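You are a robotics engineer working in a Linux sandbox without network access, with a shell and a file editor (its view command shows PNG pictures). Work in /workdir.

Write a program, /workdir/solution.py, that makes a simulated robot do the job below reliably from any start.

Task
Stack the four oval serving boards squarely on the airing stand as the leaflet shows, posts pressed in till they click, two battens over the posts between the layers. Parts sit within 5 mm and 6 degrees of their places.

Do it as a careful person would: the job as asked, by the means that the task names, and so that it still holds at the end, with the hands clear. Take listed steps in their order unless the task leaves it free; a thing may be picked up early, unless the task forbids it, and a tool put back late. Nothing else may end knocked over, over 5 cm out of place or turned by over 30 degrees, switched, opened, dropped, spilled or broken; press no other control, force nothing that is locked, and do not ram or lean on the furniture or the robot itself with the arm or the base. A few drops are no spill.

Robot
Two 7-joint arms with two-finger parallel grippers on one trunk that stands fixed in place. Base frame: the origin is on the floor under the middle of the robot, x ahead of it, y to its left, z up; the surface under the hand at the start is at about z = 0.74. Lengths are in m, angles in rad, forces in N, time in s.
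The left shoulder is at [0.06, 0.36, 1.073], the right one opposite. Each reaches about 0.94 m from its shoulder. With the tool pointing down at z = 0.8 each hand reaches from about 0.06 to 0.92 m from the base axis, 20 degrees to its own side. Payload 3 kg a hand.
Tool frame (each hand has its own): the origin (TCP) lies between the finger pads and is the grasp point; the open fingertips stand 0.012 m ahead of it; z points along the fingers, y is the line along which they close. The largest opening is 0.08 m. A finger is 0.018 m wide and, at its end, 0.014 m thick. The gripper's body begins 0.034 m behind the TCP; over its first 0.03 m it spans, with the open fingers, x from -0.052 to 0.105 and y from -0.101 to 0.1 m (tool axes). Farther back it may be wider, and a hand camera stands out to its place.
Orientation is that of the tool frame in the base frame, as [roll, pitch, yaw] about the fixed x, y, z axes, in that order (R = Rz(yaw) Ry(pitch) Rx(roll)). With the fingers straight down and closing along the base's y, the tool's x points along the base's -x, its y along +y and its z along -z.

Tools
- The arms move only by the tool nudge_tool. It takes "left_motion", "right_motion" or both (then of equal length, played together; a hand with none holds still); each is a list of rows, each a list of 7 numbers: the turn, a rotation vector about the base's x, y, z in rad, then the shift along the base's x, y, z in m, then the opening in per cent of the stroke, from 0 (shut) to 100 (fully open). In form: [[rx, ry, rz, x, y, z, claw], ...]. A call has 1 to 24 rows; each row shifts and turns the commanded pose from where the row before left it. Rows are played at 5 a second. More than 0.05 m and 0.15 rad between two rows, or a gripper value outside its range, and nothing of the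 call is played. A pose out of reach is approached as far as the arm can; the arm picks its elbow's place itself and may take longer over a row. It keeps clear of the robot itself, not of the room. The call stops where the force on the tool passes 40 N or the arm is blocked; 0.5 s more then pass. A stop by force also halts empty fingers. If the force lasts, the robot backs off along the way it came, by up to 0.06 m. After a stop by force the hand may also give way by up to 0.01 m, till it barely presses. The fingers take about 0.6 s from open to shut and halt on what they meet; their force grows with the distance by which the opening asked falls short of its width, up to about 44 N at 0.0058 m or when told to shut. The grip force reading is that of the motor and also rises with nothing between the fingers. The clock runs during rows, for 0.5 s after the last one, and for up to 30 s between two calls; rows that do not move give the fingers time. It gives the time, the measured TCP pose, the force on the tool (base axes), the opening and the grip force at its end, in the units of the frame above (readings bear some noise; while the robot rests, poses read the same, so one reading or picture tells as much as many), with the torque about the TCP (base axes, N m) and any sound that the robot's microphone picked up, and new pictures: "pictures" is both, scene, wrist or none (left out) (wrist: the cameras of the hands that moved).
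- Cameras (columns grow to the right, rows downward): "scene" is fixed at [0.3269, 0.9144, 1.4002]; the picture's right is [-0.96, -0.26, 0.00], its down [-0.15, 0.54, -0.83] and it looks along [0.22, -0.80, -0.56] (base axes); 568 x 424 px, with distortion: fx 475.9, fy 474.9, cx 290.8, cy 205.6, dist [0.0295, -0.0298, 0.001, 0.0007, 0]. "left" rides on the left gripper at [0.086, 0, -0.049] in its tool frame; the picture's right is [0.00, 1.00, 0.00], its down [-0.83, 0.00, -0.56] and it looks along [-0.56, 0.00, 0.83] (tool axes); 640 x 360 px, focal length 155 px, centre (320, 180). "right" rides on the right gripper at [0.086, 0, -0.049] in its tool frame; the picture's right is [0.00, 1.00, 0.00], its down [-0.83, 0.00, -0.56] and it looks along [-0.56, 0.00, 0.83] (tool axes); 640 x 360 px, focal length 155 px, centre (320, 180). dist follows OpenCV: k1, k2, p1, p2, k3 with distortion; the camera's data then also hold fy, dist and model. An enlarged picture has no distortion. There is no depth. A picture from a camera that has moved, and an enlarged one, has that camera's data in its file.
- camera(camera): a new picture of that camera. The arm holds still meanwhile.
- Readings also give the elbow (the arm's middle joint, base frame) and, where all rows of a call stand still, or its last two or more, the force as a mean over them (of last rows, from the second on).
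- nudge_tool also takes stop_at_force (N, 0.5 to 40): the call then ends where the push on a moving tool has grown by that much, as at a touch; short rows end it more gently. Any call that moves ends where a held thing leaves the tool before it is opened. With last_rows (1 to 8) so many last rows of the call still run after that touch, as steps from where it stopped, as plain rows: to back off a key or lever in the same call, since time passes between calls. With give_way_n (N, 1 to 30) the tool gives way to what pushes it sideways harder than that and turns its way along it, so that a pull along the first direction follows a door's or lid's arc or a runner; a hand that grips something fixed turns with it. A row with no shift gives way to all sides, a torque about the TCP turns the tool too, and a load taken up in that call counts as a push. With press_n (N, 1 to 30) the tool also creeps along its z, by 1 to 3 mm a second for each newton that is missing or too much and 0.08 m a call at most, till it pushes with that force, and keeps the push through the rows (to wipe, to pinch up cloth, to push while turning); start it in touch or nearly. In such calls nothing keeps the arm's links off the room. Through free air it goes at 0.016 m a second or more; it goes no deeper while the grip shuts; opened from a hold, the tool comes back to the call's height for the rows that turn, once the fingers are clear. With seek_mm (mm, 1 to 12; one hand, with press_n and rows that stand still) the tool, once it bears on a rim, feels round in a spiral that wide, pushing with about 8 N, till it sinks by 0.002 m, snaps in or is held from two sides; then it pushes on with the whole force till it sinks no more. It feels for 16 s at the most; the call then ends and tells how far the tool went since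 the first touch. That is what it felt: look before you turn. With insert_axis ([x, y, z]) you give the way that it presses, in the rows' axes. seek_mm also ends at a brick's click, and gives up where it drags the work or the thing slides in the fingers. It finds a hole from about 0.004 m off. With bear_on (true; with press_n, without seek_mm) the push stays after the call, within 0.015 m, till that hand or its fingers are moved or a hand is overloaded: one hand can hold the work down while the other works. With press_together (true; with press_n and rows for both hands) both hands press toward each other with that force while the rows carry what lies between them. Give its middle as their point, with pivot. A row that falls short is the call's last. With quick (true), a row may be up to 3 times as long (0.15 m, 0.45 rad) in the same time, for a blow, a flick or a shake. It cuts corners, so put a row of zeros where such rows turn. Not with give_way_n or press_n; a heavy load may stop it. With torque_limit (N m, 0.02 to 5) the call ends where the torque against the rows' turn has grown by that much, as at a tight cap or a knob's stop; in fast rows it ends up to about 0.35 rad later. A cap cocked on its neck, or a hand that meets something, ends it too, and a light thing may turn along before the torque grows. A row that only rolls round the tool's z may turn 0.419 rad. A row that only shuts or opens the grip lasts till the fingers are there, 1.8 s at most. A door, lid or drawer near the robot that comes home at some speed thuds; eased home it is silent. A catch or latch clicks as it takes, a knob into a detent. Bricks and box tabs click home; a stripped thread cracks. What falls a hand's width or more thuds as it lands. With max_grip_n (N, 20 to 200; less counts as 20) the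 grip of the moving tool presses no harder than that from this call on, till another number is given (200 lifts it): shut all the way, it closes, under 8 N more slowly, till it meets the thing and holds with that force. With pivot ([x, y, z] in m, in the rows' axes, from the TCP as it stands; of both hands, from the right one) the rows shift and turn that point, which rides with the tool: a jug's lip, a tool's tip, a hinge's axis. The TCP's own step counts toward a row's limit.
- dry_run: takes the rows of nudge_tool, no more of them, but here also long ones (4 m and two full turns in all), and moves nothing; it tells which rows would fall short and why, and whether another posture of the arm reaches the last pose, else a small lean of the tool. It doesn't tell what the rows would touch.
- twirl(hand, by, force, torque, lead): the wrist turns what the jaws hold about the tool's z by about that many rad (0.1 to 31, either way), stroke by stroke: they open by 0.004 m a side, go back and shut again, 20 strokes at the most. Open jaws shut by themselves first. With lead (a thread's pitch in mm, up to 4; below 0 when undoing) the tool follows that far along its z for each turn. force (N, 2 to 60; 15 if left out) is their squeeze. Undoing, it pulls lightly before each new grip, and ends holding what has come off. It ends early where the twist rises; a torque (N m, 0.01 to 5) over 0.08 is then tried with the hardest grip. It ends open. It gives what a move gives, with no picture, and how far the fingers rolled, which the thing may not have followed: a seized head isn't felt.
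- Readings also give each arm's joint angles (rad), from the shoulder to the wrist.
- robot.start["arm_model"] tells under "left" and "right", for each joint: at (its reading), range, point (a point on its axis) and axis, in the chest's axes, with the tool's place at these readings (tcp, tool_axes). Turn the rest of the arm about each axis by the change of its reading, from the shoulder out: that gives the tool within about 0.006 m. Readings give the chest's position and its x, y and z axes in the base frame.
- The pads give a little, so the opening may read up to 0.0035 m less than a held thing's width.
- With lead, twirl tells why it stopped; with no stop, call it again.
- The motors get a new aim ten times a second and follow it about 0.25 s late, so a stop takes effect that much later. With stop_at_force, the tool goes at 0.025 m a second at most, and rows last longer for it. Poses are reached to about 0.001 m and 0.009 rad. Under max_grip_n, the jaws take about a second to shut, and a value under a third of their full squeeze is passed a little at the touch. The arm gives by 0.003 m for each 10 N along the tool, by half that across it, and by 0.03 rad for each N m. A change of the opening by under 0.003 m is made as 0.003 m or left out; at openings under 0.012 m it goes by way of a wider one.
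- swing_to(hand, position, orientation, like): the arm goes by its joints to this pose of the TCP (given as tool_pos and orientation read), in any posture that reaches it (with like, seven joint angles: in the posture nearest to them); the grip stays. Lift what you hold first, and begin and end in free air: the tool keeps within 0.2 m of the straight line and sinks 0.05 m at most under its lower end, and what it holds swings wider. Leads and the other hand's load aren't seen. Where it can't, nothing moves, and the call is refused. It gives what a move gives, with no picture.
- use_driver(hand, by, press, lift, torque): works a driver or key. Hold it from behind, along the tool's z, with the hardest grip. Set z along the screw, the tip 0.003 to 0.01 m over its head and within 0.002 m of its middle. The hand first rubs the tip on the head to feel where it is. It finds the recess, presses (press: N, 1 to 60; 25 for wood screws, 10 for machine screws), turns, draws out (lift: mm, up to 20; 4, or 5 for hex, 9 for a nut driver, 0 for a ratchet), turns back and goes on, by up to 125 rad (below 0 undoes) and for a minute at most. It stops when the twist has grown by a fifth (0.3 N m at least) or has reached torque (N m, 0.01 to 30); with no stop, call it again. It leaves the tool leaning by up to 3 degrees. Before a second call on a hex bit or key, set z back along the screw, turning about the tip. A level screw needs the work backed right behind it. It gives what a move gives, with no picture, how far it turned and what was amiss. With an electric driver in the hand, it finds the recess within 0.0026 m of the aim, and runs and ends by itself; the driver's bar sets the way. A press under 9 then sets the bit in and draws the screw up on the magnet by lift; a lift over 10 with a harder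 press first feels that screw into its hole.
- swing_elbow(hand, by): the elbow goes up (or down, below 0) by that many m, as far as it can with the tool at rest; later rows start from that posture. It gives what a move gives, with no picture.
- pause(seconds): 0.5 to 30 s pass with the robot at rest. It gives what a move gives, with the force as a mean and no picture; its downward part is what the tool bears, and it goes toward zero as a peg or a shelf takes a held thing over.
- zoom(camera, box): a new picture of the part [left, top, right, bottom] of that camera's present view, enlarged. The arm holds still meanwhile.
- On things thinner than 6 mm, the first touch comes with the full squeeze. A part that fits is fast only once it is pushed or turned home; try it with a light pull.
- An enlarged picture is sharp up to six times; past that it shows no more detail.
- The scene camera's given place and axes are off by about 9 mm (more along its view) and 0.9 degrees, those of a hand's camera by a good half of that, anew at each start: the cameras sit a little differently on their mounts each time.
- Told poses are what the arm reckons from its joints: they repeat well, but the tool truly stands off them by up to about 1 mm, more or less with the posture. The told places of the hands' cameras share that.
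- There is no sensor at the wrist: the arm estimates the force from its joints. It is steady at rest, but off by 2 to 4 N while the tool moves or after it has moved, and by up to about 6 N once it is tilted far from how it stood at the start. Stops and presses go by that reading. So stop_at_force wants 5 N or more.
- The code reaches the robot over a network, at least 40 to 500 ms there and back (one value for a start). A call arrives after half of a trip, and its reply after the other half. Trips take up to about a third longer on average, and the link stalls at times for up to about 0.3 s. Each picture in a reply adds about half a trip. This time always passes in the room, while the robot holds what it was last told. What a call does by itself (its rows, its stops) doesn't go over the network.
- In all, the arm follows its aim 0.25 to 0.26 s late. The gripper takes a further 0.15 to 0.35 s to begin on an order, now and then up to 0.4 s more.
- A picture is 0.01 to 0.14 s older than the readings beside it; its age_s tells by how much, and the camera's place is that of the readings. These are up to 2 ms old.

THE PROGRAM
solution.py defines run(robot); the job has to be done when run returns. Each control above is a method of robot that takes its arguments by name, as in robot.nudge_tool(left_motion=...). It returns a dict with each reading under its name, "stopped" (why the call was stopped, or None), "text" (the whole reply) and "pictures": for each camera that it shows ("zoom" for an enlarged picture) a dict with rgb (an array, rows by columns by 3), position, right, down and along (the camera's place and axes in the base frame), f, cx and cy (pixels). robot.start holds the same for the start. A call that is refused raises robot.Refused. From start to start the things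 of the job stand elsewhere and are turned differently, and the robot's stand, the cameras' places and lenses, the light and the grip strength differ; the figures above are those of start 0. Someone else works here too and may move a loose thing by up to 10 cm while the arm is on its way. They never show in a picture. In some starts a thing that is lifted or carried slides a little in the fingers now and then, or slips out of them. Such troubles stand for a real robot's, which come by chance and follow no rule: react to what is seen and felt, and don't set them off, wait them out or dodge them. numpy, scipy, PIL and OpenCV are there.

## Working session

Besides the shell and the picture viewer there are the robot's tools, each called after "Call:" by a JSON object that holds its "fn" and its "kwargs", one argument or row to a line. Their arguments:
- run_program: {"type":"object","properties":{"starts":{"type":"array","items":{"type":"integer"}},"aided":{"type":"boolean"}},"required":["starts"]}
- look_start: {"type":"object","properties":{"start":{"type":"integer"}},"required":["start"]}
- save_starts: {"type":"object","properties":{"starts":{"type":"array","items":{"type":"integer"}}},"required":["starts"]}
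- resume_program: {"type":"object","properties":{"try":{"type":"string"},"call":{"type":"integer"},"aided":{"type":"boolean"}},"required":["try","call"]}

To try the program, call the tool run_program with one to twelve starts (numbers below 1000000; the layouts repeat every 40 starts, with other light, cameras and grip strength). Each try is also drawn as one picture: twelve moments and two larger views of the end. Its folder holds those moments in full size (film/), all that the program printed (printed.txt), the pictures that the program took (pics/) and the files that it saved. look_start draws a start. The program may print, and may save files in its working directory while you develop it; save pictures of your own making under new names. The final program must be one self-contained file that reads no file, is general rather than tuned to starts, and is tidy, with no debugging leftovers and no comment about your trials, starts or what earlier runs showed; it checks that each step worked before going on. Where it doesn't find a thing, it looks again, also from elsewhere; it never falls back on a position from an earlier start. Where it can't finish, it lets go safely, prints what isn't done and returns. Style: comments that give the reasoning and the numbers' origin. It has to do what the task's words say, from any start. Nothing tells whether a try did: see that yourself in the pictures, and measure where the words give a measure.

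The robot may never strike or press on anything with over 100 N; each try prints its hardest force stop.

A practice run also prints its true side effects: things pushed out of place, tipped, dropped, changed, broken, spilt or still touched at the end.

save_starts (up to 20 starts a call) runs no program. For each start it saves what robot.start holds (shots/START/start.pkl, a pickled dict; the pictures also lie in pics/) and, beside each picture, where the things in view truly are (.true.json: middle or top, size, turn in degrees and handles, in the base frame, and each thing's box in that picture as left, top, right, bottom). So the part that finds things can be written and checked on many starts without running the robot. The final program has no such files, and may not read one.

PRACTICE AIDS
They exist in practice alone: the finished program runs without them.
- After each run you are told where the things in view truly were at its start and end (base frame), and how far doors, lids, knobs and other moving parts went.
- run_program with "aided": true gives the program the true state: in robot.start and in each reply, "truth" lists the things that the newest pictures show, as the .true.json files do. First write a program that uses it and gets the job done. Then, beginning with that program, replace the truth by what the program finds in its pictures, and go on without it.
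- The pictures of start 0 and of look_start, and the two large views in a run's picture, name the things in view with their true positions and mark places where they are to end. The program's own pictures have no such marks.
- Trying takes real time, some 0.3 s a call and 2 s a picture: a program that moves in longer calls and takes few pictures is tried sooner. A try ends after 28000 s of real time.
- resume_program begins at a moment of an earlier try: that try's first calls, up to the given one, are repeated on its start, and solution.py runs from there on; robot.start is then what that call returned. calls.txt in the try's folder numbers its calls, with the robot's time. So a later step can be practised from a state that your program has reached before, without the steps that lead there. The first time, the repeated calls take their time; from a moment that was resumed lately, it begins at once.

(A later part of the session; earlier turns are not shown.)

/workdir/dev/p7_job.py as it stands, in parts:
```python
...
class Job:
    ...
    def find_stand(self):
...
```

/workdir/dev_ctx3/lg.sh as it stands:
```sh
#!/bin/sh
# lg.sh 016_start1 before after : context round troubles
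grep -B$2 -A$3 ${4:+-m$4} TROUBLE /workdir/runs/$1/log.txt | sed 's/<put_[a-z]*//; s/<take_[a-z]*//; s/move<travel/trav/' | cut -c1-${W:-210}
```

```bash
cd /workdir; sed -n 1,420p dev/p7_job.py
```

```text
# ----------------------------------------------------------------------------
# The job
# ----------------------------------------------------------------------------
POST_GRIP = 0.141                   # above the peg's end: the fingers take the top 30 mm, the palm clears the top
BATTEN_GRIP = 0.045                 # off the middle, so that the high end of the camera's stalk comes over a post
LAY_TILT = 22                       # leaves room for the lower finger to open
LAY_YAW = 2.5                       # drawing that finger out turns the board by about this
TURNING = [0.55, 0.36, 1.17]        # where a board is turned flat, 12 cm over the rack and the posts
TRIES = 6
# Where a finger can push a laid board, in the board's quadrant, and the rim's outward direction there.
FLANKS = [([BOARD[0] / 2, 0], [1, 0]), ([0, BOARD[1] / 2], [0, 1])]
SHOULDERS = [([0.128, 0.0575], [0.35, 0.937])]


class Job:
    def __init__(self, robot):
        readings = dict(robot.start)
        self.left, self.right = self.arms = [Arm(robot, side, readings) for side in ("left", "right")]
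        self.eyes = {arm: Eye(arm, readings["pictures"][arm.side]) for arm in self.arms}
        self.stack = self.working = None
        self.expected = []          # where the next posts, later the next boards, were last seen
        self.rack = []              # the boards that are left, as obstacles
        self.cleared = []           # free places on the table: battens have been taken from them
        self.carrier = None         # the arm that holds a part
        self.held = self.source = self.width = None     # that part in the tool frame, where it lay, its width
        self.upright = None         # the hand's pose and joints before its board was turned flat
        self.flip = 0               # which way round the held batten is to lie

    # Handling any part

    def use(self, arm):
        """One arm works at a time."""
        for other in self.arms:
            if other is not arm:
                other.park()
        self.working = arm
        return arm, self.eyes[arm]

    def close_on(self, arm, grip, part, width):
        """The last 35 mm down to a part, gently, and the grip."""
        arm.move(shift(z=0.035) @ grip)
        if arm.feel(grip, step=0.003) > 0.003:
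            raise Trouble("the fingers met something on the way down")
        gap = arm.gap
        arm.grip(0)
        if not arm.holds(width):
            arm.grip(gap)
            raise Trouble("the grip missed")
        self.carrier, self.held, self.source, self.width = arm, inv(arm.pose) @ part, part, width

    def see_held(self, views, shape, spread, reaches):
        """Where the held part is now, and how far it has slid (m) and turned (degrees) about the grasp point."""
        arm = self.carrier
        if not arm.holds(self.width):
            raise Trouble("a part has slipped out")
        pivot = arm.pose @ self.held
        pivot[:3, 3] = arm.pose[:3, 3]
        local = inv(pivot) @ arm.pose @ self.held
        pose, share = fit_shape(views, placed(local, shape), pivot, spread, reaches)
        if share < 0.4:
            raise BadGrip("a part is not to be seen in the fingers")
        spin, way = between(pivot, pose)
        return pose @ local, norm(way), np.degrees(norm(spin))

    def let_go(self, gap):
        self.carrier.grip(gap)
        self.carrier = self.upright = None

    def put_down(self, place):
        """Set the held part down at a place, as far as it goes, and take the hand away."""
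        arm, goal = self.carrier, place @ inv(self.held)
        if self.upright:
            arm.move(at_height(arm.aim, TURNING[2]), step=0.02)
            arm.swing(*self.upright)
            self.upright = None
        if norm((goal - arm.aim)[:2, 3]) > 0.004:
            arm.travel(shift(z=0.075) @ goal, HIGH, step=0.03)
        arm.feel(shift(z=-0.002) @ goal)
        self.let_go(self.width + 0.012)
        arm.rise(CRUISE)

    def roomiest(self, options, obstacles):
        """Of some (pose, gap), the one that an arm reaches with most room round its hand; that arm is made ready."""
        obstacles = obstacles + self.rack
        rated = [(min(clearance(apply(T, hand_points(gap)), obstacles), 0.015), arm, T, gap)
                 for arm in sorted(self.arms, key=lambda arm: arm is not self.working) for T, gap in options
                 if arm.can_take(T, at_height(T, CRUISE))]
        room, arm, T, gap = max(rated, key=lambda option: option[0], default=(0,) * 4)
        if room < 0.003:
            raise Trouble("there is no room for the hand")
        return self.use(arm)[0], T, gap

    # Getting to know the scene

    def find_stand(self):
        arm, eye = self.use(self.left)
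        for y in (0.15, 0.0, 0.3):
            eye.go_over([0.6, y, TABLE], 0.4)
            view = eye.look()
            eye.learn_grey(view)
            pose = find_stand(view)
            if pose is not None:
                middle = apply(pose, [0, 0, RAIL_TOP])
                eye.calibrate(middle)
                eye.go_over(middle, 0.3)
                pose = find_stand(eye.look(around(middle, 0.17)))
            if pose is not None:
                # Of the two equal ways round, the one whose -y side the left hand comes to best.
                self.stack = Stack(pose @ turn("z", 180 * (abs(wrap(direction(pose[:, 1]) - 40)) > 90)))
                return
        raise Trouble("the stand was not found")

    def calibrate_right_camera(self):
        arm, eye = self.use(self.right)
        _, battens = self.look_for_battens(eye)
        eye.calibrate(np.mean([apply(pose, [0, 0, BATTEN[2] / 2]) for pose in battens[:4]], 0))

    # Posts

    def look_for_posts(self, eye):
        for x, y in self.stack.pose[:2, 3] + [[0.08, 0], [0.02, 0.08], [0.02, -0.08]]:
            views = []
            for side in (-0.1, 0.1):
                eye.arm.travel(eye.arm.within_reach(hand_down([x, y + side, 1.03], 0, 25)))
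                views.append(eye.look())
            posts = [pose for pose in find_posts(views) if clearance(pose[None, :3, 3], self.stack.obstacles()[:1]) > 0]
            if posts:
                return sorted(posts, key=lambda pose: -pose[1, 3])
        raise Trouble("no post was found")

    def post_grip(self, arm, post):
        """The most upright grip that reaches both the post and its socket and keeps clear of the other posts."""
        socket = self.stack.pose @ post_place(self.stack.posts)
        others = self.stack.post_obstacles() + [(pose, POST_R, POST_R, POST_FOOT + POST_LEN) for pose in self.expected]
        for lean, by in product((15, 25, 35), (0, 15, -15, 30, -30, 50, -50)):
            grip, put = (hand_down(apply(T, [0, 0, POST_GRIP]), arm.bearing(T[:3, 3]) + a, lean)
                         for T, a in ((post, by), (socket, 0)))
            if (arm.can_take(grip, shift(z=0.06) @ grip, shift(z=0.05) @ put)
                    and clearance(apply(grip, hand_points(0.03)), others) > 0.005):
                return grip
        raise Trouble("a post is out of reach")

    def take_post(self):
        arm, eye = self.use(self.left)
        post, *self.expected = self.expected or self.look_for_posts(eye)
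        arm.travel(shift(z=0.06) @ self.post_grip(arm, post), gap=0.03)
        post, share = fit_post([eye.look(around(post[:3, 3], 0.025, above=POST_LEN))], post)
        if share < 0.4:
            raise Trouble("a post is no longer where it was")
        grip = self.post_grip(arm, post)
        self.close_on(arm, grip, flat(*post[:2, 3], heading_of(grip), POST_FOOT), 2 * POST_R)
        # The jaws close further once a post has slid to its tapered top; its peg is then still in the holder.
        full = arm.opening
        arm.move(shift(z=0.026) @ grip, step=0.01)
        if arm.opening < full - 0.0007:
            raise BadGrip("a post has slid in the fingers")

    def put_post(self):
        arm, eye = self.use(self.left)

        def socket():
            return apply(self.stack.pose, [*CORNERS[self.stack.posts], RAIL_TOP])

        def over(back, up):
            return flat(*hole[:2], arm.bearing(hole), hole[2] + up) @ shift(x=back) @ inv(self.held)

        def see_peg():
            """The peg stands on the rail, so its height is known and a picture tells the rest."""
            self.held = inv(arm.pose) @ at_height(arm.pose @ self.held, hole[2])
            views = [eye.look(), eye.look(around(hole, 0.02, above=0.02))]
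            pose, *_ = self.see_held(views, POST_SHAPE, [0.002, 0.001, 0, 0.01, 0.05, 0], [0.012, 0.005, 0.002, 0.001])
            self.held = inv(arm.pose) @ pose
            return views[1]

        hole = socket()
        arm.travel(arm.within_reach(at_height(over(0, 0), HIGH)), HIGH)
        self.stack.refit(eye, eye.look(around(self.stack.middle(), 0.15)), placed(arm.pose @ self.held, POST_SHAPE))
        hole = socket()

        # Set the peg on the rail just behind its socket. That tells how far the post may have slid,
        # and the two show in one picture, so the camera's errors cancel.
        arm.travel(over(0.012, 0.035), HIGH)
        if not arm.feel(over(0.012, -0.02), force=6):
            raise Trouble("the peg does not meet the rail")
        hole = hole_middle(see_peg(), hole, SOCKET_D)
        if hole is None:
            raise Trouble("the socket is not to be seen")
        for _ in range(6):
            arm.move(shift(z=0.005) @ arm.aim, step=0.01)
            arm.move(over(0, 0.004), step=0.01)
            arm.trim(self.held[:3, 3], hole + 0.003 * UP)
            arm.feel(shift(z=-0.01) @ arm.aim, force=6)
            if (arm.pose @ self.held)[2, 3] < hole[2] - 0.004:
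                break
            see_peg()
        else:
            raise Trouble("a peg does not find its socket")

        # A push fit takes up to 25 N. The way allows for a post that gives in the fingers till its
        # top meets the palm (34 mm), and for the arm's own give of 3 mm for each 10 N.
        arm.heard = ""
        for force in (30, 38):
            if "snap" not in arm.heard:
                arm.run([at_height(arm.aim, POST_TOP - 0.044)], 0.002, stop_at_force=force)
        if "snap" not in arm.heard:
            raise Trouble("a post does not click")
        self.let_go(0.04)
        self.stack.posts += 1
        arm.move(at_height(arm.aim, CRUISE))

    # Boards

    def look_for_boards(self, eye):
        for y in self.stack.pose[1, 3] + np.array([0.36, 0.28, 0.44]):
            views = []
            for x in (0.56, 0.72):
                eye.go_over([x, y, RACK_MIDDLE], 0.36)
                views.append(eye.look())
            boards = find_boards(views)
            if boards:
                return boards
        raise Trouble("no board was found")

    def board_end(self):
        """Which way the hand leans along the board. The wrist lays a board only with the fingers well
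        off the arm's own plane; a stand that is turned far to the left takes the mirrored grip."""
        return -1 if direction(self.stack.pose[:, 1]) > 45 else 1

    def board_grip(self, arm, board):
        """The hand's pose and the board's once it is gripped: 28 mm off the middle, so that the camera's
        stalk passes outside a post. A far board is leant a little toward the robot, as the rack allows."""
        end = self.board_end()
        local = inv(board) @ hand_down(apply(board, [0.028 * end, 0.06, 0]), direction(-end * board[:, 0]), -20 if end > 0 else -25)
        for tip in (0, 3, 6, 9):
            leaning = board @ shift(y=-BOARD[1] / 2) @ turn("x", tip) @ shift(y=BOARD[1] / 2)
            if arm.slack(shift(z=0.075) @ leaning @ local) > 0.004:
                return leaning @ local, leaning
        raise Trouble("a board is out of reach")

    def check_board(self, most_slid, most_turned):
        """The camera sees the held board edge on: that shows a slide, but not well enough to allow for it."""
        _, slid, turned = self.see_held([self.eyes[self.left].look()], BOARD_SHAPE, [0.002, 0.008, 0.001, 0.005, 0.005, 0.15],
                                        [0.012, 0.012, 0.008, 0.005, 0.0025, 0.0015])
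        if slid > most_slid or turned > most_turned:
            raise BadGrip("a board has slid in the fingers")

    def take_board(self):
        arm, eye = self.use(self.left)
        board = (self.expected or self.look_for_boards(eye))[0]
        heading = heading_of(self.board_grip(arm, board)[0])
        arm.travel(arm.within_reach(eye.aimed(board[:3, 3], heading, -19, 0.26)), gap=0.036)
        board, share = fit_board_on_edge(eye.look(), board)
        if share < 0.3:
            raise Trouble("a board is no longer where it was")
        self.expected = [board @ shift(z=-k * RACK_PITCH) for k in range(1, LAYERS - self.stack.boards)]
        self.rack = rack_obstacles(self.expected)
        grip, board = self.board_grip(arm, board)
        arm.move(shift(z=0.075) @ grip)
        self.close_on(arm, grip, board, BOARD[2])
        arm.move(shift(z=0.075) @ grip, step=0.015)
        self.check_board(0.005, 4)

    def put_board(self):
        arm, eye = self.use(self.left)
        # The far edge comes down on the support, the near one stays raised. The large face looks
        # at the robot in the rack; a turn of the forearm brings it up.
        goal = (self.stack.pose @ turn("z", -LAY_YAW * self.board_end()) @ shift(0, 0.06, level(self.stack.boards))
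                @ turn("x", -LAY_TILT) @ shift(0, -0.06, BOARD[2] / 2) @ turn("z", 180) @ inv(self.held))
        if not self.upright:
            arm.rise(HIGH)
            arm.move(shift(*(TURNING - arm.aim[:3, 3])) @ arm.aim, step=0.03)
            upright = arm.aim, arm.joints
            arm.swing(at_height(goal, TURNING[2]), [0.6, -0.1, 0, 2.2, -1.7, 0.9, 0.6 if self.board_end() > 0 else -2.4])
            self.upright = upright
        arm.move(at_height(goal, TURNING[2]))
        self.check_board(0.008, 6)      # the play between the posts
        arm.move(at_height(goal, 1.02), step=0.02)
        if arm.feel(shift(z=-0.005) @ goal, step=0.004) > 0.012:
            raise BadGrip("a board does not go down between the posts")
        # The board sinks with the lower finger as the jaws open slowly, and slides off it as the hand draws back.
        arm.run([arm.aim] * 6, 0.01, gaps=[0.02, 0.03, 0.04, 0.05, 0.065, STROKE])
        self.carrier = self.upright = None
        self.stack.boards += 1
        back = -arm.aim[:3, 2] * [1, 1, 0] / np.cos(np.radians(LAY_TILT))
        arm.feel(shift(*0.04 * back) @ arm.aim, force=10, step=0.004)
        out = shift(*0.03 * back + 0.015 * UP) @ arm.aim
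        arm.move(out, step=0.01)
        arm.move(at_height(out, 1.12))
        arm.park()

    def see_top_board(self):
        """The top board's place, and how it lies off that."""
        arm, eye = self.use(self.left)
        eye.go_over(self.stack.middle(), 0.27)
        view = eye.look(around(self.stack.middle(), 0.19))
        self.stack.refit(eye, view, top_board=False)
        place = self.stack.pose @ board_place(self.stack.boards - 1)
        pose, share = fit_shape([view], BOARD_SHAPE, place, [0.01, 0.01, 0.001, 0.005, 0.005, 0.05],
                                [0.03, 0.02, 0.01, 0.005, 0.002], placed(self.stack.pose, self.stack.shape()[-4:]))
        if share < 0.5:
            raise Trouble("a board does not lie flat between the posts")
        return place, inv(place) @ pose

    def square_board(self):
        """Push the top board by its rim till it is well within 5 mm and 6 degrees. What a push leaves
        over is the difference between the arm's and the camera's idea of a place; the next allows for it."""
        bias, pushed = np.zeros(3), None
        for pushes in range(9):
            place, off = self.see_top_board()
            miss, yaw = norm(off[:2, 3]), abs(direction(off[:, 0]))
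            if miss < (0.002 if pushes < 4 else 0.003) and yaw < (3 if pushes < 4 else 4):
                return

            def excess(spot):
                return (apply(off, spot[0]) - spot[0]) @ spot[1]

            if pushed is not None:
                bias += np.clip(excess(pushed), -0.003, 0.003) * pushed[1]
            point, out = spot = max(((np.array([*np.multiply(point, signs), 0.008]), np.array([*np.multiply(out, signs), 0]))
                                     for point, out in (SHOULDERS if yaw > 3 else FLANKS)
                                     for signs in product((1, -1), repeat=2)), key=excess)
            pushed = None if yaw > 3 else spot
            self.push(apply(place, point - bias), -place[:3, :3] @ out, excess(spot) + norm(bias))
        raise Trouble("a board cannot be set square")

    def push(self, point, inward, distance):
        """Push the top board's rim in to a point with the outside of a finger."""
        options = []
        for (by, gap), lean in product(((0, 0), (180, 0), (90, 0), (-90, 0), (90, STROKE), (-90, STROKE)), (0, -20, 20)):
            T = hand_down(point, direction(inward) + by, lean)
            tips = apply(T, box((-0.009, 0.009), (-gap / 2 - 0.014, gap / 2 + 0.014), (0, 0.012)))
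            options.append((shift(*-inward * ((tips - point) @ inward).max()) @ T, gap))
        arm, goal, gap = self.roomiest(options, self.stack.post_obstacles())
        start = shift(*-(distance + 0.006) * inward) @ goal
        arm.travel(shift(z=0.035) @ start, gap=gap)
        if arm.feel(start, step=0.003) < 0.003:
            arm.feel(goal, force=12)
            arm.move(start, step=0.01)
        arm.rise(CRUISE)

    # Battens

    def look_for_battens(self, eye):
        for x, y in [0, self.stack.pose[1, 3]] + np.array([[0.62, -0.27], [0.5, -0.35], [0.7, -0.35], [0.5, -0.15]]):
            eye.go_over([x, y, TABLE], 0.4)
            view = eye.look(around([x, y, TABLE], 0.27))
            eye.learn_grey(view)
            battens = find_battens(view)
            if battens:
                return view, battens
        raise Trouble("no batten was found")

    def next_batten(self):
        """The nearest batten and the others. The gripper's body reaches 0.1 m over a batten's side,
        where the leaflet leans away from it, so it needs 76 mm to the leaflet's foot."""
        view, (batten, *others) = self.look_for_battens(self.use(self.right)[1])
        if room_behind(view, batten) < 0.076:
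            self.rake(batten)
            view, (batten, *others) = self.look_for_battens(self.use(self.right)[1])
        return batten, others

    def look_again(self, arm, batten):
        pose, share = fit_batten(self.eyes[arm].look(), batten)
        if share < 0.4 or apart(pose, batten) > 0.004:
            raise Trouble("a batten is no longer where it was")
        return pose

    def rake(self, batten):
        """Draw a batten toward the robot with the fingertips, away from the leaflet."""
        away = flat(*batten[:2, 3], wrap(direction(batten[:2, 1]), 180))
        arm, behind, gap = self.roomiest([(away @ hand_down([0.0255, 0, 0.0215], 0, lean), 0.04) for lean in (12, 20, 28)],
                                         self.stack.obstacles())
        arm.travel(shift(z=0.06) @ behind, gap=gap)
        behind = shift(*(self.look_again(arm, batten) - batten)[:3, 3]) @ behind
        arm.move(shift(z=0.03) @ behind)
        if arm.feel(behind, step=0.003) < 0.006:
            arm.feel(shift(*-0.058 * away[:3, 0]) @ arm.aim, force=10, step=0.005)
        arm.rise(CRUISE)

    def room_at(self, batten, local, others):
        """The room round a hand at a batten on the table, and the gap that gives most. Other things, up to
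        0.18 m tall, may stand 3 cm beyond the batten's right end."""
        beyond = batten @ shift(x=0.184 * np.sign(-batten[1, 0]))
        obstacles = self.stack.obstacles() + [batten_obstacle(pose) for pose in others] + [(beyond, 0.05, 0.1, TABLE + 0.18)]
        return max((min(clearance(apply(batten @ local, hand_points(gap)), obstacles), (gap - BATTEN[1]) / 2), gap)
                   for gap in (0.03, 0.034, 0.04))

    def batten_plans(self, batten, others, goal, offsets=(BATTEN_GRIP,)):
        """Ways to carry a batten to a goal, as (arm, hand in the batten's frame, gap, turn at the goal). Best
        are those with room, then those that lean the camera up, since they go lowest on the posts."""
        plans = []
        for offset, end, lean in product(offsets, (0, 180), (-20, 0, 15)):
            local = turn("z", end) @ hand_down([-offset, 0, 0.009], 0, lean)
            room, gap = self.room_at(batten, local, others)
            for arm, flip in product(self.arms, (0, 180)):
                here, there = batten @ local, goal @ turn("z", flip) @ local
                if room > 0.001 and arm.can_take(here, shift(z=0.1) @ here, there, at_height(there, CRUISE)):
                    plans.append((-min(room, 0.005) + abs(lean + 20) * 2e-5, (arm, local, gap, flip)))
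        return [plan for _, plan in sorted(plans, key=lambda rated: rated[0])]

    def take_batten(self):
        place = self.stack.pose @ batten_place(self.stack.battens)
        batten, others = self.next_batten()
        if not self.batten_plans(batten, others, place):
            self.bring_nearer(batten, others, place)
            batten, others = self.next_batten()
        plans = self.batten_plans(batten, others, place)
        if not plans:
            raise Trouble("a batten cannot be taken")
        self.lift_batten(batten, *plans[0])

    def bring_nearer(self, batten, others, place):
        """No arm reaches both the batten and its place: lay it where an earlier one lay."""
        for spot in self.cleared:
            free = clearance(batten_points(spot), self.stack.obstacles() + [batten_obstacle(pose) for pose in others]) > 0.01
            if free and self.batten_plans(spot, others, place):
                for arm, local, gap, flip in self.batten_plans(batten, others, spot, (0, 0.03, -0.03)):
                    if self.room_at(spot @ turn("z", flip), local, others)[0] > 0.006:
```

```bash
cd /workdir; sed -n 421,900p dev/p7_job.py; cat dev/dbg.py
```

```text
                        self.lift_batten(batten, arm, local, gap, flip)
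                        self.put_down(spot @ turn("z", flip))
                        return

    def see_batten(self):
        view = self.eyes[self.carrier].look()
        pose, _, turned = self.see_held([view], BATTEN_SHAPE, [0.003, 0.0005, 0.003, 0.003, 0.08, 0.004],
                                        [0.015, 0.01, 0.005, 0.0025, 0.0015])
        self.held = inv(self.carrier.pose) @ pose
        if turned > 8:
            raise BadGrip("a batten has slid in the fingers")
        return view

    def lift_batten(self, batten, arm, local, gap, flip):
        self.use(arm)
        arm.travel(shift(z=0.06) @ batten @ local, gap=gap)
        batten = self.look_again(arm, batten)
        self.close_on(arm, batten @ local, batten, BATTEN[1])
        self.flip = flip
        # Its end may lie under the boards' overhang; it is then drawn out lengthwise first.
        for slide in (0, 0.01, -0.01, 0.02, -0.02, 0.03, -0.03):
            if clearance(batten_points(batten @ shift(x=slide)), self.stack.board_obstacles()) > 0.004:
                break
        self.source = batten @ shift(x=slide)
        out = shift(*slide * batten[:3, 0] + 0.006 * UP) @ arm.aim
        arm.move(shift(z=0.006) @ arm.aim, out, shift(z=0.06) @ out, step=0.01)
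        self.see_batten()
        self.cleared.append(self.source)

    def put_batten(self):
        arm, eye = self.use(self.carrier)

        def at(underside):
            place = self.stack.pose @ batten_place(self.stack.battens) @ turn("z", self.flip)
            return at_height(place, underside + BATTEN[2] / 2) @ inv(self.held)

        # Halfway between the rail and the stand's middle the camera sees both the batten and the stack.
        inward = self.stack.middle() - at(POST_TOP)[:3, 3]
        arm.travel(arm.within_reach(shift(*0.5 * inward[:2]) @ at(POST_TOP + 0.06)))
        view = self.see_batten()
        self.stack.refit(eye, view, placed(arm.pose @ self.held, BATTEN_SHAPE))
        arm.move(at(POST_TOP + 0.03), at(POST_TOP + 0.008), step=0.02)
        arm.trim(self.held[:3, 3], (at(POST_TOP + 0.006) @ self.held)[:3, 3])
        if arm.feel(shift(z=-0.028) @ arm.aim) > 0.008:
            raise Trouble("a batten does not go over its posts")
        # Down to the board, or as far as the hand clears the posts' tops; it slides the rest.
        rest = TABLE + level(self.stack.battens // 2) + BOARD[2]
        obstacles = self.stack.post_obstacles() + self.rack
        low = next((z for z in np.arange(rest + 0.001, POST_TOP - 0.022, 0.002)
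                    if clearance(apply(at(z), hand_points(0.04)), obstacles) > 0.004), POST_TOP - 0.022)
        arm.feel(at_height(arm.aim, at(low)[2, 3]), force=15, step=0.005)
        self.let_go(0.04)
        self.stack.battens += 1
        arm.move(at_height(arm.aim, CRUISE), step=0.03)

    def seat_batten(self):
        """A batten may stick as it slides down. The fingertips press on its middle and feel its height."""
        place = self.stack.pose @ batten_place(self.stack.battens - 1) @ shift(z=BATTEN[2] / 2 + 0.012)
        options = [(place @ hand_down([0, 0, 0], by, lean), 0) for lean in (0, 15) for by in (45, -45, 135, -135)]
        arm, touch, gap = self.roomiest(options, self.stack.post_obstacles())
        arm.travel(at_height(touch, CRUISE), gap=gap)
        arm.move(at_height(touch, min(touch[2, 3] + 0.06, POST_TOP + 0.02)))
        arm.feel(shift(z=-0.008) @ touch, force=10, step=0.003)
        high = arm.pose[2, 3] - touch[2, 3]
        arm.rise(CRUISE)
        if abs(high) > 0.003:
            raise Trouble("a batten does not lie on its board")

    # The whole

    def steps(self):
        """The leaflet's order."""
        numbers = count(1)
        yield "finding the stand", self.find_stand
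        for k in range(len(CORNERS)):
            yield f"post {k + 1}", partial(self.add, next(numbers), self.take_post, self.put_post)
        yield "finding the battens", self.calibrate_right_camera
        for layer in range(LAYERS):
            yield f"board {layer + 1}", partial(self.add, next(numbers), self.take_board, self.put_board)
            yield f"squaring board {layer + 1}", self.square_board
            for k in range(2 * layer, min(2 * layer + 2, 2 * LAYERS - 2)):
                yield f"batten {k + 1}", partial(self.add, next(numbers), self.take_batten, self.put_batten)
                yield f"seating batten {k + 1}", self.seat_batten

    def add(self, number, take, put):
        """Add the part of this number to the stack, going on from wherever an earlier attempt broke off."""
        if self.stack.posts + self.stack.boards + self.stack.battens < number:
            if self.carrier is None:
                take()
            put()

    def recover(self, put_back):
        """Back to a state that a step can start from: the hands up, and a part either held well or not at all."""
        if self.carrier:
            self.carrier.grip(0)
            if not self.carrier.holds(self.width):
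                self.carrier = self.upright = None
            elif put_back:
                self.put_down(self.source)
        for arm in self.arms:
            if arm.pose[2, 3] < CRUISE - 0.005:
                arm.feel(at_height(arm.pose, CRUISE), force=15, step=0.01)
            if arm is not self.carrier:
                arm.park()

    def attempt(self, name, step):
        """Tells whether the step was done."""
        trouble = None
        for _ in range(TRIES):
            try:
                if trouble:
                    self.expected = []
                    self.recover(put_back=isinstance(trouble, BadGrip))
                step()
                return True
            except Trouble as error:
                trouble = error
                print(f"{name}: {trouble}")
        return False


def run(robot):
    job = Job(robot)
    steps = job.steps()
    for name, step in steps:
        if not job.attempt(name, step):
            print("Not done:", ", ".join([name] + [later for later, _ in steps]))
            break
    job.attempt("clearing the hands", lambda: job.recover(put_back=True))


import pickle as _pk, sys as _sys, time as _time, traceback as _tb
from PIL import Image as _Im
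np.set_printoptions(precision=4, suppress=True, linewidth=200)
_log = open('log.txt', 'a')
_n = [0]
def log(*a, **k):
    print(*a, file=_log, flush=True, **k)
def _who(k=2):
    f = _sys._getframe(k); names = []
    while f and len(names) < 3 and f.f_code.co_name not in ('step', 'attempt'):
        if f.f_code.co_name not in ('run', '<lambda>', '_logged'): names.append(f.f_code.co_name)
        f = f.f_back
    return '<'.join(names)
def _truth(r):
    return [(t['name'], t['centre'], t['yaw'], t['tilt']) for t in r.get('truth', [])]
_play = Arm.play
def _logged(self, rows, **o):
    r = _play(self, rows, **o)
    known = ('left_', 'right_', 'chest', 'time_s', 'left joints allow', 'right joints allow')
    extra = [l for l in r['text'].split('\n') if not l.startswith(known)]
    extra = [l.replace("the force on the tool changed by as much as was asked; the commanded pose now lies on the row's line, as far along as the tool got", 'touch') for l in extra]
    s = self.side
    log(f"{r['time_s']:.1f}", s[0], len(rows), _who(), *o.values(), 'p', r[s + '_tool_pos'], 'F', r[s + '_ft_force'], 'op', r[s + '_opening'],
        'q', np.round(r[s + '_joint angles'], 1).tolist(), extra or '')
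    return r
Arm.play = _logged
_swing = Arm.swing
def _swung(self, goal, posture):
    try:
        _swing(self, goal, posture)
    finally:
        r = self.readings; s = self.side
        log(f"{r['time_s']:.1f}", s[0], 'SWING', _who(), 'p', r[s + '_tool_pos'], 'miss %.1f' % (apart(self.pose, goal) * 1000), 'op', r[s + '_opening'], 'q', np.round(r[s + '_joint angles'], 1).tolist(),
            [l for l in r['text'].split('\n') if not l.startswith(('left_', 'right_', 'chest', 'time_s', 'left joints allow', 'right joints allow'))] or '')
Arm.swing = _swung
_look = Eye.look
def _looked(self, points=None):
    v = _look(self, points); _n[0] += 1; v.number = _n[0]
    _pk.dump(dict(v.__dict__, rgb=None, side=self.arm.side), open(f'v{_n[0]:03d}.pkl', 'wb'))
    _Im.fromarray(v.rgb).save(f'v{_n[0]:03d}.png')
    log('   LOOK', _n[0], self.arm.side, _who(), 'zoom %.1f' % (v.f / self.f))
    return v
Eye.look = _looked
_fit = fit_shape
_fits = []
def fit_shape(views, shape, guess, spread, reaches, in_front=()):
    pose, share = _fit(views, shape, guess, spread, reaches, in_front)
    d = inv(guess) @ pose
    _fits.append(dict(views=[v.number for v in views], shape=shape, guess=guess, spread=spread, reaches=reaches, in_front=in_front, pose=pose, share=share))
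    log('   FIT', len(_fits) - 1, [v.number for v in views], _who(), 'share %.2f' % share, 'd', np.round(d[:3, 3] * 1000, 1), np.round(Rotation.from_matrix(d[:3, :3]).as_rotvec(degrees=True), 1),
        'at', pose[:3, 3], '%.1f' % direction(pose[:, 0]))
    return pose, share
_attempt = Job.attempt
def _attempted(self, name, step):
    log('STEP', name)
    return _attempt(self, name, step)
Job.attempt = _attempted
_init = Trouble.__init__
def _tinit(self, *a):
    log('TROUBLE', *a, _who()); Exception.__init__(self, *a)
Trouble.__init__ = _tinit
_fm = fit_mount
def fit_mount(s, e):
    m = _fm(s, e); log('   MOUNT', m * 1000, [len(h) for _, h in s]); return m
_run = run
def run(robot):
    try:
        _run(robot)
    finally:
        _pk.dump(_fits, open('fits.pkl', 'wb'))
```

```bash
cd /workdir; cat /tmp/t6.py; cat dev/off.py; cat dev/lg.sh; cat dev/sf.py; ls; ls runs 2>/dev/null | tail -20
```

```text
exec(open('/workdir/dev/off.py').read())
def fit_mount2(sightings, things, holes, start):
    n=len(things)
    def predicted(moves):
        return np.vstack([apply(pose @ twist([x, y, 0, 0, 0, a]), holes) for pose, (x, y, a) in zip(things, moves)])
    def places(view, rays, error, z):
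        pose = view.told @ twist(error)
        way = rays @ pose[:3, :3].T
        return pose[:3, 3] + way * (z - pose[2, 3]) / way[:, 2:]
    rays = [(h - view.pose[:3, 3]) @ view.pose[:3, :3] for view, h in sightings]
    z=sightings[0][1][0,2]
    p=np.r_[start,np.zeros(3*n+3*len(sightings))]
    spread=np.r_[[.006]*3,[.007]*3,[.02,.02,.1]*n,[.0007]*3*len(sightings)]
    for near,loss,tol in ((.022,'soft_l1',.001),(.004,'cauchy',.0003)):
        def offsets(p):
            model=predicted(p[6:6+3*n].reshape(-1,3))
            seen=[places(v,r,p[:6],z+e[2])+e*[1,1,-1] for (v,_),r,e in zip(sightings,rays,p[6+3*n:].reshape(-1,3))]
            return (np.vstack(seen)[:,None]-model)[...,:2]
        a,b=np.nonzero(norm(offsets(p),axis=2)<near)
        r=least_squares(lambda p: np.r_[offsets(p)[a,b].ravel()/tol,p/spread],p,loss='soft_l1',x_scale=1e-3)
        p=r.x
    return p[:6],np.median(norm(offsets(p)[a,b],axis=1)),len(a),np.std(p[6+3*n:])
def padgap(v):
    g=v.rgb.astype(np.float32).sum(2)
    return g
for run in sorted(glob.glob('runs/01[67]_*'),key=lambda d:d.split('_')[1]):
    rn=run[6:8]+'.'+run.split('start')[1]
    L=open(run+'/log.txt').read().split('\n'); F=fits(rn)
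    for side,who in (('left','calibrate<find_stand'),('right','calibrate<calibrate_right')):
        ks=[int(l.split()[1]) for l in L if 'LOOK' in l and who in l]
        if not ks: continue
        V=[view(rn,k) for k in ks]; V0=view(rn,ks[0]-1)
        if side=='left': things=[find_stand(V0)]; holes=np.c_[CORNERS,[RAIL_TOP]*4]; kind=SOCKET
        else: things=find_battens(V0); holes=np.array([[-HOLE_Y,0,.01],[HOLE_Y,0,.01]]); kind=BATTEN_HOLE
        S=[(v,np.array(round_holes(v,*kind))) for v in V]; S=[s for s in S if len(s[1])>1]
        t=time.time(); e,res,n,ve=fit_mount2(S,things,holes,np.zeros(6))
        print(rn,side,(e*1000).round(1),'res %.2f n %d view %.2f t %.1f'%(res*1000,n,ve*1000,time.time()-t),len(things))
import pickle,glob,json,sys,time,types
for _p in sorted(glob.glob('/workdir/dev/p[0-9]_*.py')): exec(compile(open(_p).read(),_p,'exec'))
from PIL import Image
np.set_printoptions(precision=4,suppress=True,linewidth=200)
def load(f):
    v=View.__new__(View); v.fingers=[]; d=pickle.load(open(f,'rb')); d.pop('tones',0); d.pop('balanced',0); v.__dict__.update(d); return v
def draw(v,shape,k=1,gamma=1):
    im=cv2.resize((255*(v.rgb/255.)**gamma).astype(np.uint8),None,fx=k,fy=k,interpolation=cv2.INTER_CUBIC)
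    P,N,C=outline(v,shape+v.fingers)
    for u in v.project(P): cv2.circle(im,tuple(np.round((u+.5)*k-.5).astype(int)),0 if k==1 else 1,(0,255,0),-1)
    return im
def show(ims,n,f='/tmp/a.png'):
    H=max(i.shape[0] for i in ims); W=max(i.shape[1] for i in ims)
    m=np.zeros((H*((len(ims)+n-1)//n),W*n,3),np.uint8)
    for k,i in enumerate(ims): m[k//n*H:k//n*H+i.shape[0],k%n*W:k%n*W+i.shape[1]]=i if i.ndim==3 else i[...,None]
    Image.fromarray(m).save(f)
def start(s): return pickle.load(open(f'/workdir/shots/{s}/start.pkl','rb'))
def start_view(s,side):
    S=start(s); e=Eye(Arm(None,side,S),S['pictures'][side]); v=View(S['pictures'][side],e); e.learn_grey(v); return v
def truth(s):
    T={}
    for c in ['scene','left','right']:
        for t in json.load(open(f'/workdir/shots/{s}/pics/000_{c}.true.json'))['things']: T[(t['name'],tuple(t['centre']))]=t
    o={}
    for k in sorted(T): o.setdefault(k[0],[]).append(T[k])
    return o
exec(open('/workdir/dev/chain.py').read())
def rundir(n): return glob.glob("/workdir/runs/%03d_start%s" % (int(str(n).split(".")[0]), (str(n).split(".")+["*"])[1]))[0]
def view(n,k):
    v=load(f'{rundir(n)}/v{k:03d}.pkl'); v.rgb=np.asarray(Image.open(f'{rundir(n)}/v{k:03d}.png')); return v
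def fits(n): return pickle.load(open(rundir(n)+'/fits.pkl','rb'))
def fit_image(n,f,which=-1):
    v=view(n,f['views'][which]); return draw(v,placed(f['pose'],f['shape'])+hiders(f['in_front']),gamma=.8)
#!/bin/sh
# lg.sh 016_start1 before after [max] [pattern]: context round troubles
grep -B$2 -A$3 ${4:+-m$4} "TROUBLE.*$5" /workdir/runs/$1/log.txt | sed 's/<put_[a-z]*//; s/<take_[a-z]*//; s/move<travel/trav/; s/<add//' | if [ -z "$Q" ]; then sed 's/ q \[[^]]*\]//'; else cat; fi | cut -c1-${W:-200}
# show fits: sf.py run k k k   (v12 = plain view)
exec(open('/workdir/dev/off.py').read())
n=sys.argv[1]; F=None; ims=[]
for a in sys.argv[2:]:
    if a[0]=='v': ims.append(view(n,int(a[1:])).rgb)
    else:
        F=F or fits(n); ims.append(fit_image(n,F[int(a)]))
show(ims,2 if len(ims)>1 else 1)
__pycache__
dev
dev_ctx3
pics
runs
shots
solution.py
start0
010_start0
011_start0
012_start0
013_start0
014_start0
015_start0
016_start1
016_start10
016_start15
016_start19
016_start28
016_start8
017_start1
017_start10
017_start15
017_start2
017_start28
017_start33
017_start35
017_start8
```

```bash
cd /workdir; cp /tmp/t6.py dev/t6.py; python3 - <<'E'
s=open('/workdir/dev/t6.py').read()
s=s.replace("if side=='left': things=[find_stand(V0)];","if side=='left':\n            f0=[l for l in L if 'FIT' in l and 'find_stand' in l and '[%d]'%(ks[0]-1) in l]; best=max((F[int(l.split()[1])] for l in f0),key=lambda f:f['share'])\n            print('   ',rn,'share',best['share'],find_stand(V0) is not None)\n            things=[best['pose']];")
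s=s.replace("        t=time.time(); e,res","        old=[l for l in L if 'MOUNT' in l][side=='right']\n        t=time.time(); e,res").replace(",len(things))",",len(things),old)")
open('/workdir/dev/t6.py','w').write(s)
E
python3 dev/t6.py
```

```text
    17.1 share 0.5929203539823009 True
17.1 left [ 0.2 -0.2 -6.  -4.8  1.1  4.7] res 0.08 n 24 view 0.19 t 0.1 1    MOUNT [ 0.6265 -0.3907 -4.8811 -4.4781 -0.8562  5.3149] [4, 4, 4, 4, 4, 4]
17.1 right [ 0.1  3.3  3.5  5.1 -7.8 -0.9] res 0.06 n 44 view 0.35 t 0.2 6    MOUNT [  0.9808   3.1245   2.0956   3.4244 -11.5449   0.8175] [7, 7, 5, 5, 8, 5]
    16.1 share 0.5789473684210527 True
16.1 left [ 0.1 -0.3 -6.1 -4.7  0.4  5.4] res 0.07 n 24 view 0.24 t 0.1 1    MOUNT [ 0.3984 -0.4939 -5.5725 -5.0495 -1.0309  5.9214] [4, 4, 4, 4, 4, 4]
    17.10 share 0.5849056603773585 False
17.10 left [ 1.6  0.1 -5.3  6.8  1.2 -5.5] res 0.05 n 24 view 0.27 t 0.1 1    MOUNT [ 2.2101 -0.4707 -2.7488  6.9243 -1.3306 -3.7427] [4, 4, 4, 4, 4, 4]
17.10 right [-1.7 -0.5 -7.2  8.7  0.2  5.2] res 0.06 n 42 view 0.24 t 0.2 6    MOUNT [-1.3733 -1.3266 -7.0608  6.2375 -0.5246  3.9682] [7, 6, 6, 7, 6, 4]
    16.10 share 0.6055045871559633 False
16.10 left [ 1.3 -0.  -5.1  6.7  2.  -6.4] res 0.07 n 24 view 0.17 t 0.1 1    MOUNT [ 0.7702 -0.3938 -5.5327  5.223   3.6394 -6.6014] [4, 4, 4, 4, 4, 4]
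16.10 right [-1.7 -0.3 -7.2  8.9  0.9  4.9] res 0.06 n 41 view 0.25 t 0.2 6    MOUNT [-1.0445 -1.3849 -6.465   6.212  -1.2674  4.5878] [7, 6, 6, 7, 5, 4]
    17.15 share 0.5 True
17.15 left [-3.3 -3.1 -8.6 -0.9  0.5  8.9] res 0.10 n 22 view 0.21 t 0.1 1    MOUNT [-2.9724 -3.1872 -4.7376  1.843  -0.199   8.6187] [4, 4, 4, 4, 3, 3]
17.15 right [ 1.5  0.9  6.4 -0.8 -2.6  7.4] res 0.06 n 49 view 0.29 t 0.1 6    MOUNT [ 2.6505  0.4085  7.2695 -1.7945 -6.8729  7.4871] [9, 9, 7, 7, 6, 5]
    16.15 share 0.5 True
16.15 left [-3.8 -2.9 -8.5 -1.   2.6  7.7] res 0.11 n 22 view 0.20 t 0.1 1    MOUNT [-4.6064 -2.8022 -9.7113 -1.6085  5.4769  6.7656] [4, 4, 4, 4, 3, 3]
16.15 right [ 1.7  0.9  6.2 -1.  -4.2  8.4] res 0.07 n 49 view 0.40 t 0.1 6    MOUNT [  4.6665   0.5008   9.7974   0.7759 -14.963   10.4517] [9, 9, 7, 7, 6, 5]
    16.19 share 0.6728971962616822 True
16.19 left [ 4.1 -0.3  1.9 -0.4 -2.7 -1.4] res 0.11 n 24 view 0.16 t 0.1 1    MOUNT [ 4.6954 -0.3944  1.5554 -1.0914 -4.4501 -0.897 ] [4, 4, 5, 4, 4, 5]
16.19 right [ 0.   1.7  4.  -5.5  1.6 -7.5] res 0.22 n 55 view 0.44 t 0.2 6    MOUNT [ 0.8274  0.9301  4.8728 -6.6569 -2.7658 -2.2742] [9, 9, 7, 7, 9, 8]
    17.2 share 0.6391752577319587 True
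17.2 left [-1.1 -3.5 -1.  11.  -1.   0.3] res 0.14 n 24 view 0.28 t 0.1 1    MOUNT [-1.3075 -3.5032 -1.0053 10.6937 -0.454   1.6327] [4, 4, 4, 4, 4, 4]
17.2 right [ 2.  -4.2  1.8  4.8  3.7 -0.2] res 0.09 n 53 view 0.29 t 0.1 6    MOUNT [ 0.675  -4.3329  3.2648  5.2572  9.0433 -3.2959] [8, 8, 7, 7, 7, 7]
    16.28 share 0.7894736842105263 True
16.28 left [-0.3  4.7  2.9 -2.   1.5  8.4] res 0.07 n 22 view 0.32 t 0.1 1    MOUNT [-2.6688  4.5029  2.5571 -3.1844 10.4348  4.6835] [4, 4, 4, 4, 3, 4]
16.28 right [  0.4   2.9   0.7  -4.9 -10.7  -7.6] res 0.06 n 40 view 0.14 t 0.1 6    MOUNT [ -1.0092   3.1101   0.1085  -4.6997  -5.3539 -10.6298] [5, 4, 6, 6, 5, 5]
    17.28 share 0.7894736842105263 True
17.28 left [-0.2  4.8  2.8 -1.7  1.3  8.5] res 0.08 n 22 view 0.30 t 0.1 1    MOUNT [-2.1544  4.7431  1.9425 -2.6675  8.4505  5.8682] [4, 4, 4, 4, 3, 4]
    17.33 share 0.9042553191489362 True
17.33 left [2.6 3.  4.1 3.9 3.3 4. ] res 0.11 n 24 view 0.16 t 0.1 1    MOUNT [2.6507 2.812  3.6441 3.0541 2.966  4.1499] [4, 4, 4, 4, 4, 4]
17.33 right [  3.4   2.1 -12.5  -5.7  -6.6   2. ] res 0.07 n 49 view 0.19 t 0.1 5    MOUNT [  1.9163   1.6691 -10.3623  -5.1447  -1.2539  -0.2077] [9, 9, 8, 8, 9, 8]
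    17.35 share 0.5714285714285714 True
17.35 left [ 0.5 -6.1  6.7 -2.1  1.8 -5.3] res 0.06 n 23 view 0.16 t 0.1 1    MOUNT [ 0.3252 -6.0116  6.4323 -2.086   2.7698 -5.544 ] [4, 4, 4, 4, 3, 4]
17.35 right [  3.8   1.9 -10.7  -3.1   0.2  -3.5] res 0.07 n 36 view 0.12 t 0.1 4    MOUNT [  3.8355   1.6651 -10.1478  -3.2546   0.2461  -3.6181] [6, 6, 7, 7, 8, 7]
    16.8 share 0.5876288659793815 True
16.8 left [ 6.9 -1.6  7.6  1.1  0.2 -1.4] res 0.06 n 24 view 0.14 t 0.1 1    MOUNT [ 6.8781 -1.725   6.5996 -0.1323  0.219  -1.2695] [4, 4, 4, 4, 4, 4]
16.8 right [ 7.6  4.6 15.3 -2.7  3.2 -2.3] res 0.05 n 49 view 0.17 t 0.2 6    MOUNT [ 7.9566  4.4557 16.6655 -1.9254  1.2486 -1.2182] [8, 8, 6, 6, 6, 7]
    17.8 share 0.5283018867924528 True
17.8 left [ 7.1 -1.6  7.6  1.2 -0.2 -1. ] res 0.07 n 24 view 0.21 t 0.1 1    MOUNT [ 7.723  -1.2946  6.257   0.9202 -2.5365 -0.2558] [4, 4, 4, 4, 4, 4]
17.8 right [ 7.3  4.4 15.2 -2.5  3.1 -2.4] res 0.04 n 33 view 0.10 t 0.2 5    MOUNT [ 7.2614  4.4348 15.5133 -2.4631  3.1477 -2.5087] [8, 8, 6, 6, 6, 7]
```

```bash
cd /workdir; ls runs/017_start33 | grep -v '^v' ; grep -n -i "swing\|refus" runs/017_start33/calls.txt | tail -12 | cut -c1-600; Q=1 W=260 dev/lg.sh 017_start33 8 3 1; cat dev/chain.py
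```

```text
calls.txt
film
film.png
fits.pkl
log.txt
pics
printed.txt
solution.py
2:2 2.9 s swing_to
113:113 160.8 s swing_to
130:130 185.1 s swing_to
167:167 238.2 s swing_to
196.0 l 1 move<close_on p [0.5968, 0.5239, 0.9263] F [0.5, 0.5, -0.7] op 0.0365 q [-0.3, 0.3, -0.0, 2.1, 0.5, 0.9, 1.1] 
199.0 l 12 feel<close_on 7 p [0.5967, 0.524, 0.8921] F [-0.3, 1.8, 1.9] op 0.0365 q [-0.3, 0.3, -0.0, 2.1, 0.5, 0.8, 1.0] 
200.5 l 2 grip<close_on p [0.5967, 0.524, 0.8921] F [-0.8, 1.8, 2.0] op 0.0179 q [-0.3, 0.3, -0.0, 2.1, 0.5, 0.8, 1.0] 
202.1 l 5 move p [0.5962, 0.5238, 0.9668] F [-1.0, 0.0, -3.1] op 0.0179 q [-0.3, 0.2, -0.0, 2.1, 0.4, 1.0, 1.1] 
   LOOK 39 left check_board zoom 1.0
   FIT 39 [39] see_held<check_board share 0.83 d [-0.2 -0.4  0.8] [-0.1 -0.1 -0. ] at [0.5953 0.5238 0.9664] -78.7
203.6 l 4 move<rise p [0.5966, 0.5238, 1.0894] F [-1.0, 0.1, -5.0] op 0.0179 q [-0.3, 0.1, -0.1, 1.9, 0.4, 1.2, 1.2] 
205.6 l 7 move p [0.5495, 0.3593, 1.1691] F [-0.7, -0.2, -3.5] op 0.0179 q [-0.3, -0.3, 0.1, 2.1, 0.4, 1.3, 1.5] 
TROUBLE the left arm finds no way to a pose swing<_swung
205.6 l SWING put_board p [0.5495, 0.3593, 1.1691] miss 137.6 op 0.0179 q [-0.3, -0.3, 0.1, 2.1, 0.4, 1.3, 1.5] 
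206.6 l 2 grip<recover p [0.5496, 0.3593, 1.1695] F [-0.9, -0.1, -3.0] op 0.0179 q [-0.3, -0.3, 0.1, 2.1, 0.4, 1.3, 1.5] 
207.4 l 1 move<rise p [0.5496, 0.3593, 1.1695] F [-0.9, -0.1, -3.1] op 0.0179 q [-0.3, -0.3, 0.1, 2.1, 0.4, 1.3, 1.5] 
class Chain:
    """Forward and inverse kinematics of one arm, from the model that the robot gives."""

    def __init__(self, model, chest):
        self.rest = np.array(model["at"])
        self.low, self.high = np.array(model["range"]).T
        self.points = apply(chest, model["point"])
        axes = np.array(model["axis"]) @ chest[:3, :3].T
        self.axes = axes / np.linalg.norm(axes, axis=1, keepdims=True)
        tool = shift(*model["tcp"])
        tool[:3, :3] = Rotation.from_matrix(np.array(model["tool_axes"]).T).as_matrix()
        self.tool = chest @ tool

    def forward(self, q):
        """Tool poses, joint places and joint axes for a batch of postures."""
        T = np.tile(np.eye(4), (len(q), 1, 1))
        points, axes = [], []
        for j, (point, axis) in enumerate(zip(self.points, self.axes)):
            points.append(T[:, :3, :3] @ point + T[:, :3, 3])
            axes.append(T[:, :3, :3] @ axis)
            step = np.tile(np.eye(4), (len(q), 1, 1))
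            step[:, :3, :3] = Rotation.from_rotvec(np.outer(q[:, j] - self.rest[j], axis)).as_matrix()
            step[:, :3, 3] = point - step[:, :3, :3] @ point
            T = T @ step
        return T @ self.tool, np.stack(points, 1), np.stack(axes, 1)

    def solve(self, goal, seeds, margin=0.06, rounds=60):
        """Those postures, found from the seeds, that reach the goal clear of the joints' limits."""
        q = np.array(seeds, float)
        for _ in range(rounds):
            T, points, axes = self.forward(q)
            error = np.hstack([goal[:3, 3] - T[:, :3, 3], 0.3 * Rotation.from_matrix(
                goal[:3, :3] @ T[:, :3, :3].transpose(0, 2, 1)).as_rotvec()])
            reached = np.linalg.norm(error, axis=1) < 3e-4
            if reached.all():
                break
            J = np.concatenate([np.cross(axes, T[:, None, :3, 3] - points), 0.3 * axes], 2)
            step = (J @ np.linalg.solve(J.transpose(0, 2, 1) @ J + 2e-4 * np.eye(6), error[..., None]))[..., 0]
            step /= np.maximum(1, np.abs(step).max(1, keepdims=True) / 0.3)
            q = np.clip(q + step, self.low + margin, self.high - margin)
        return q[reached]
```

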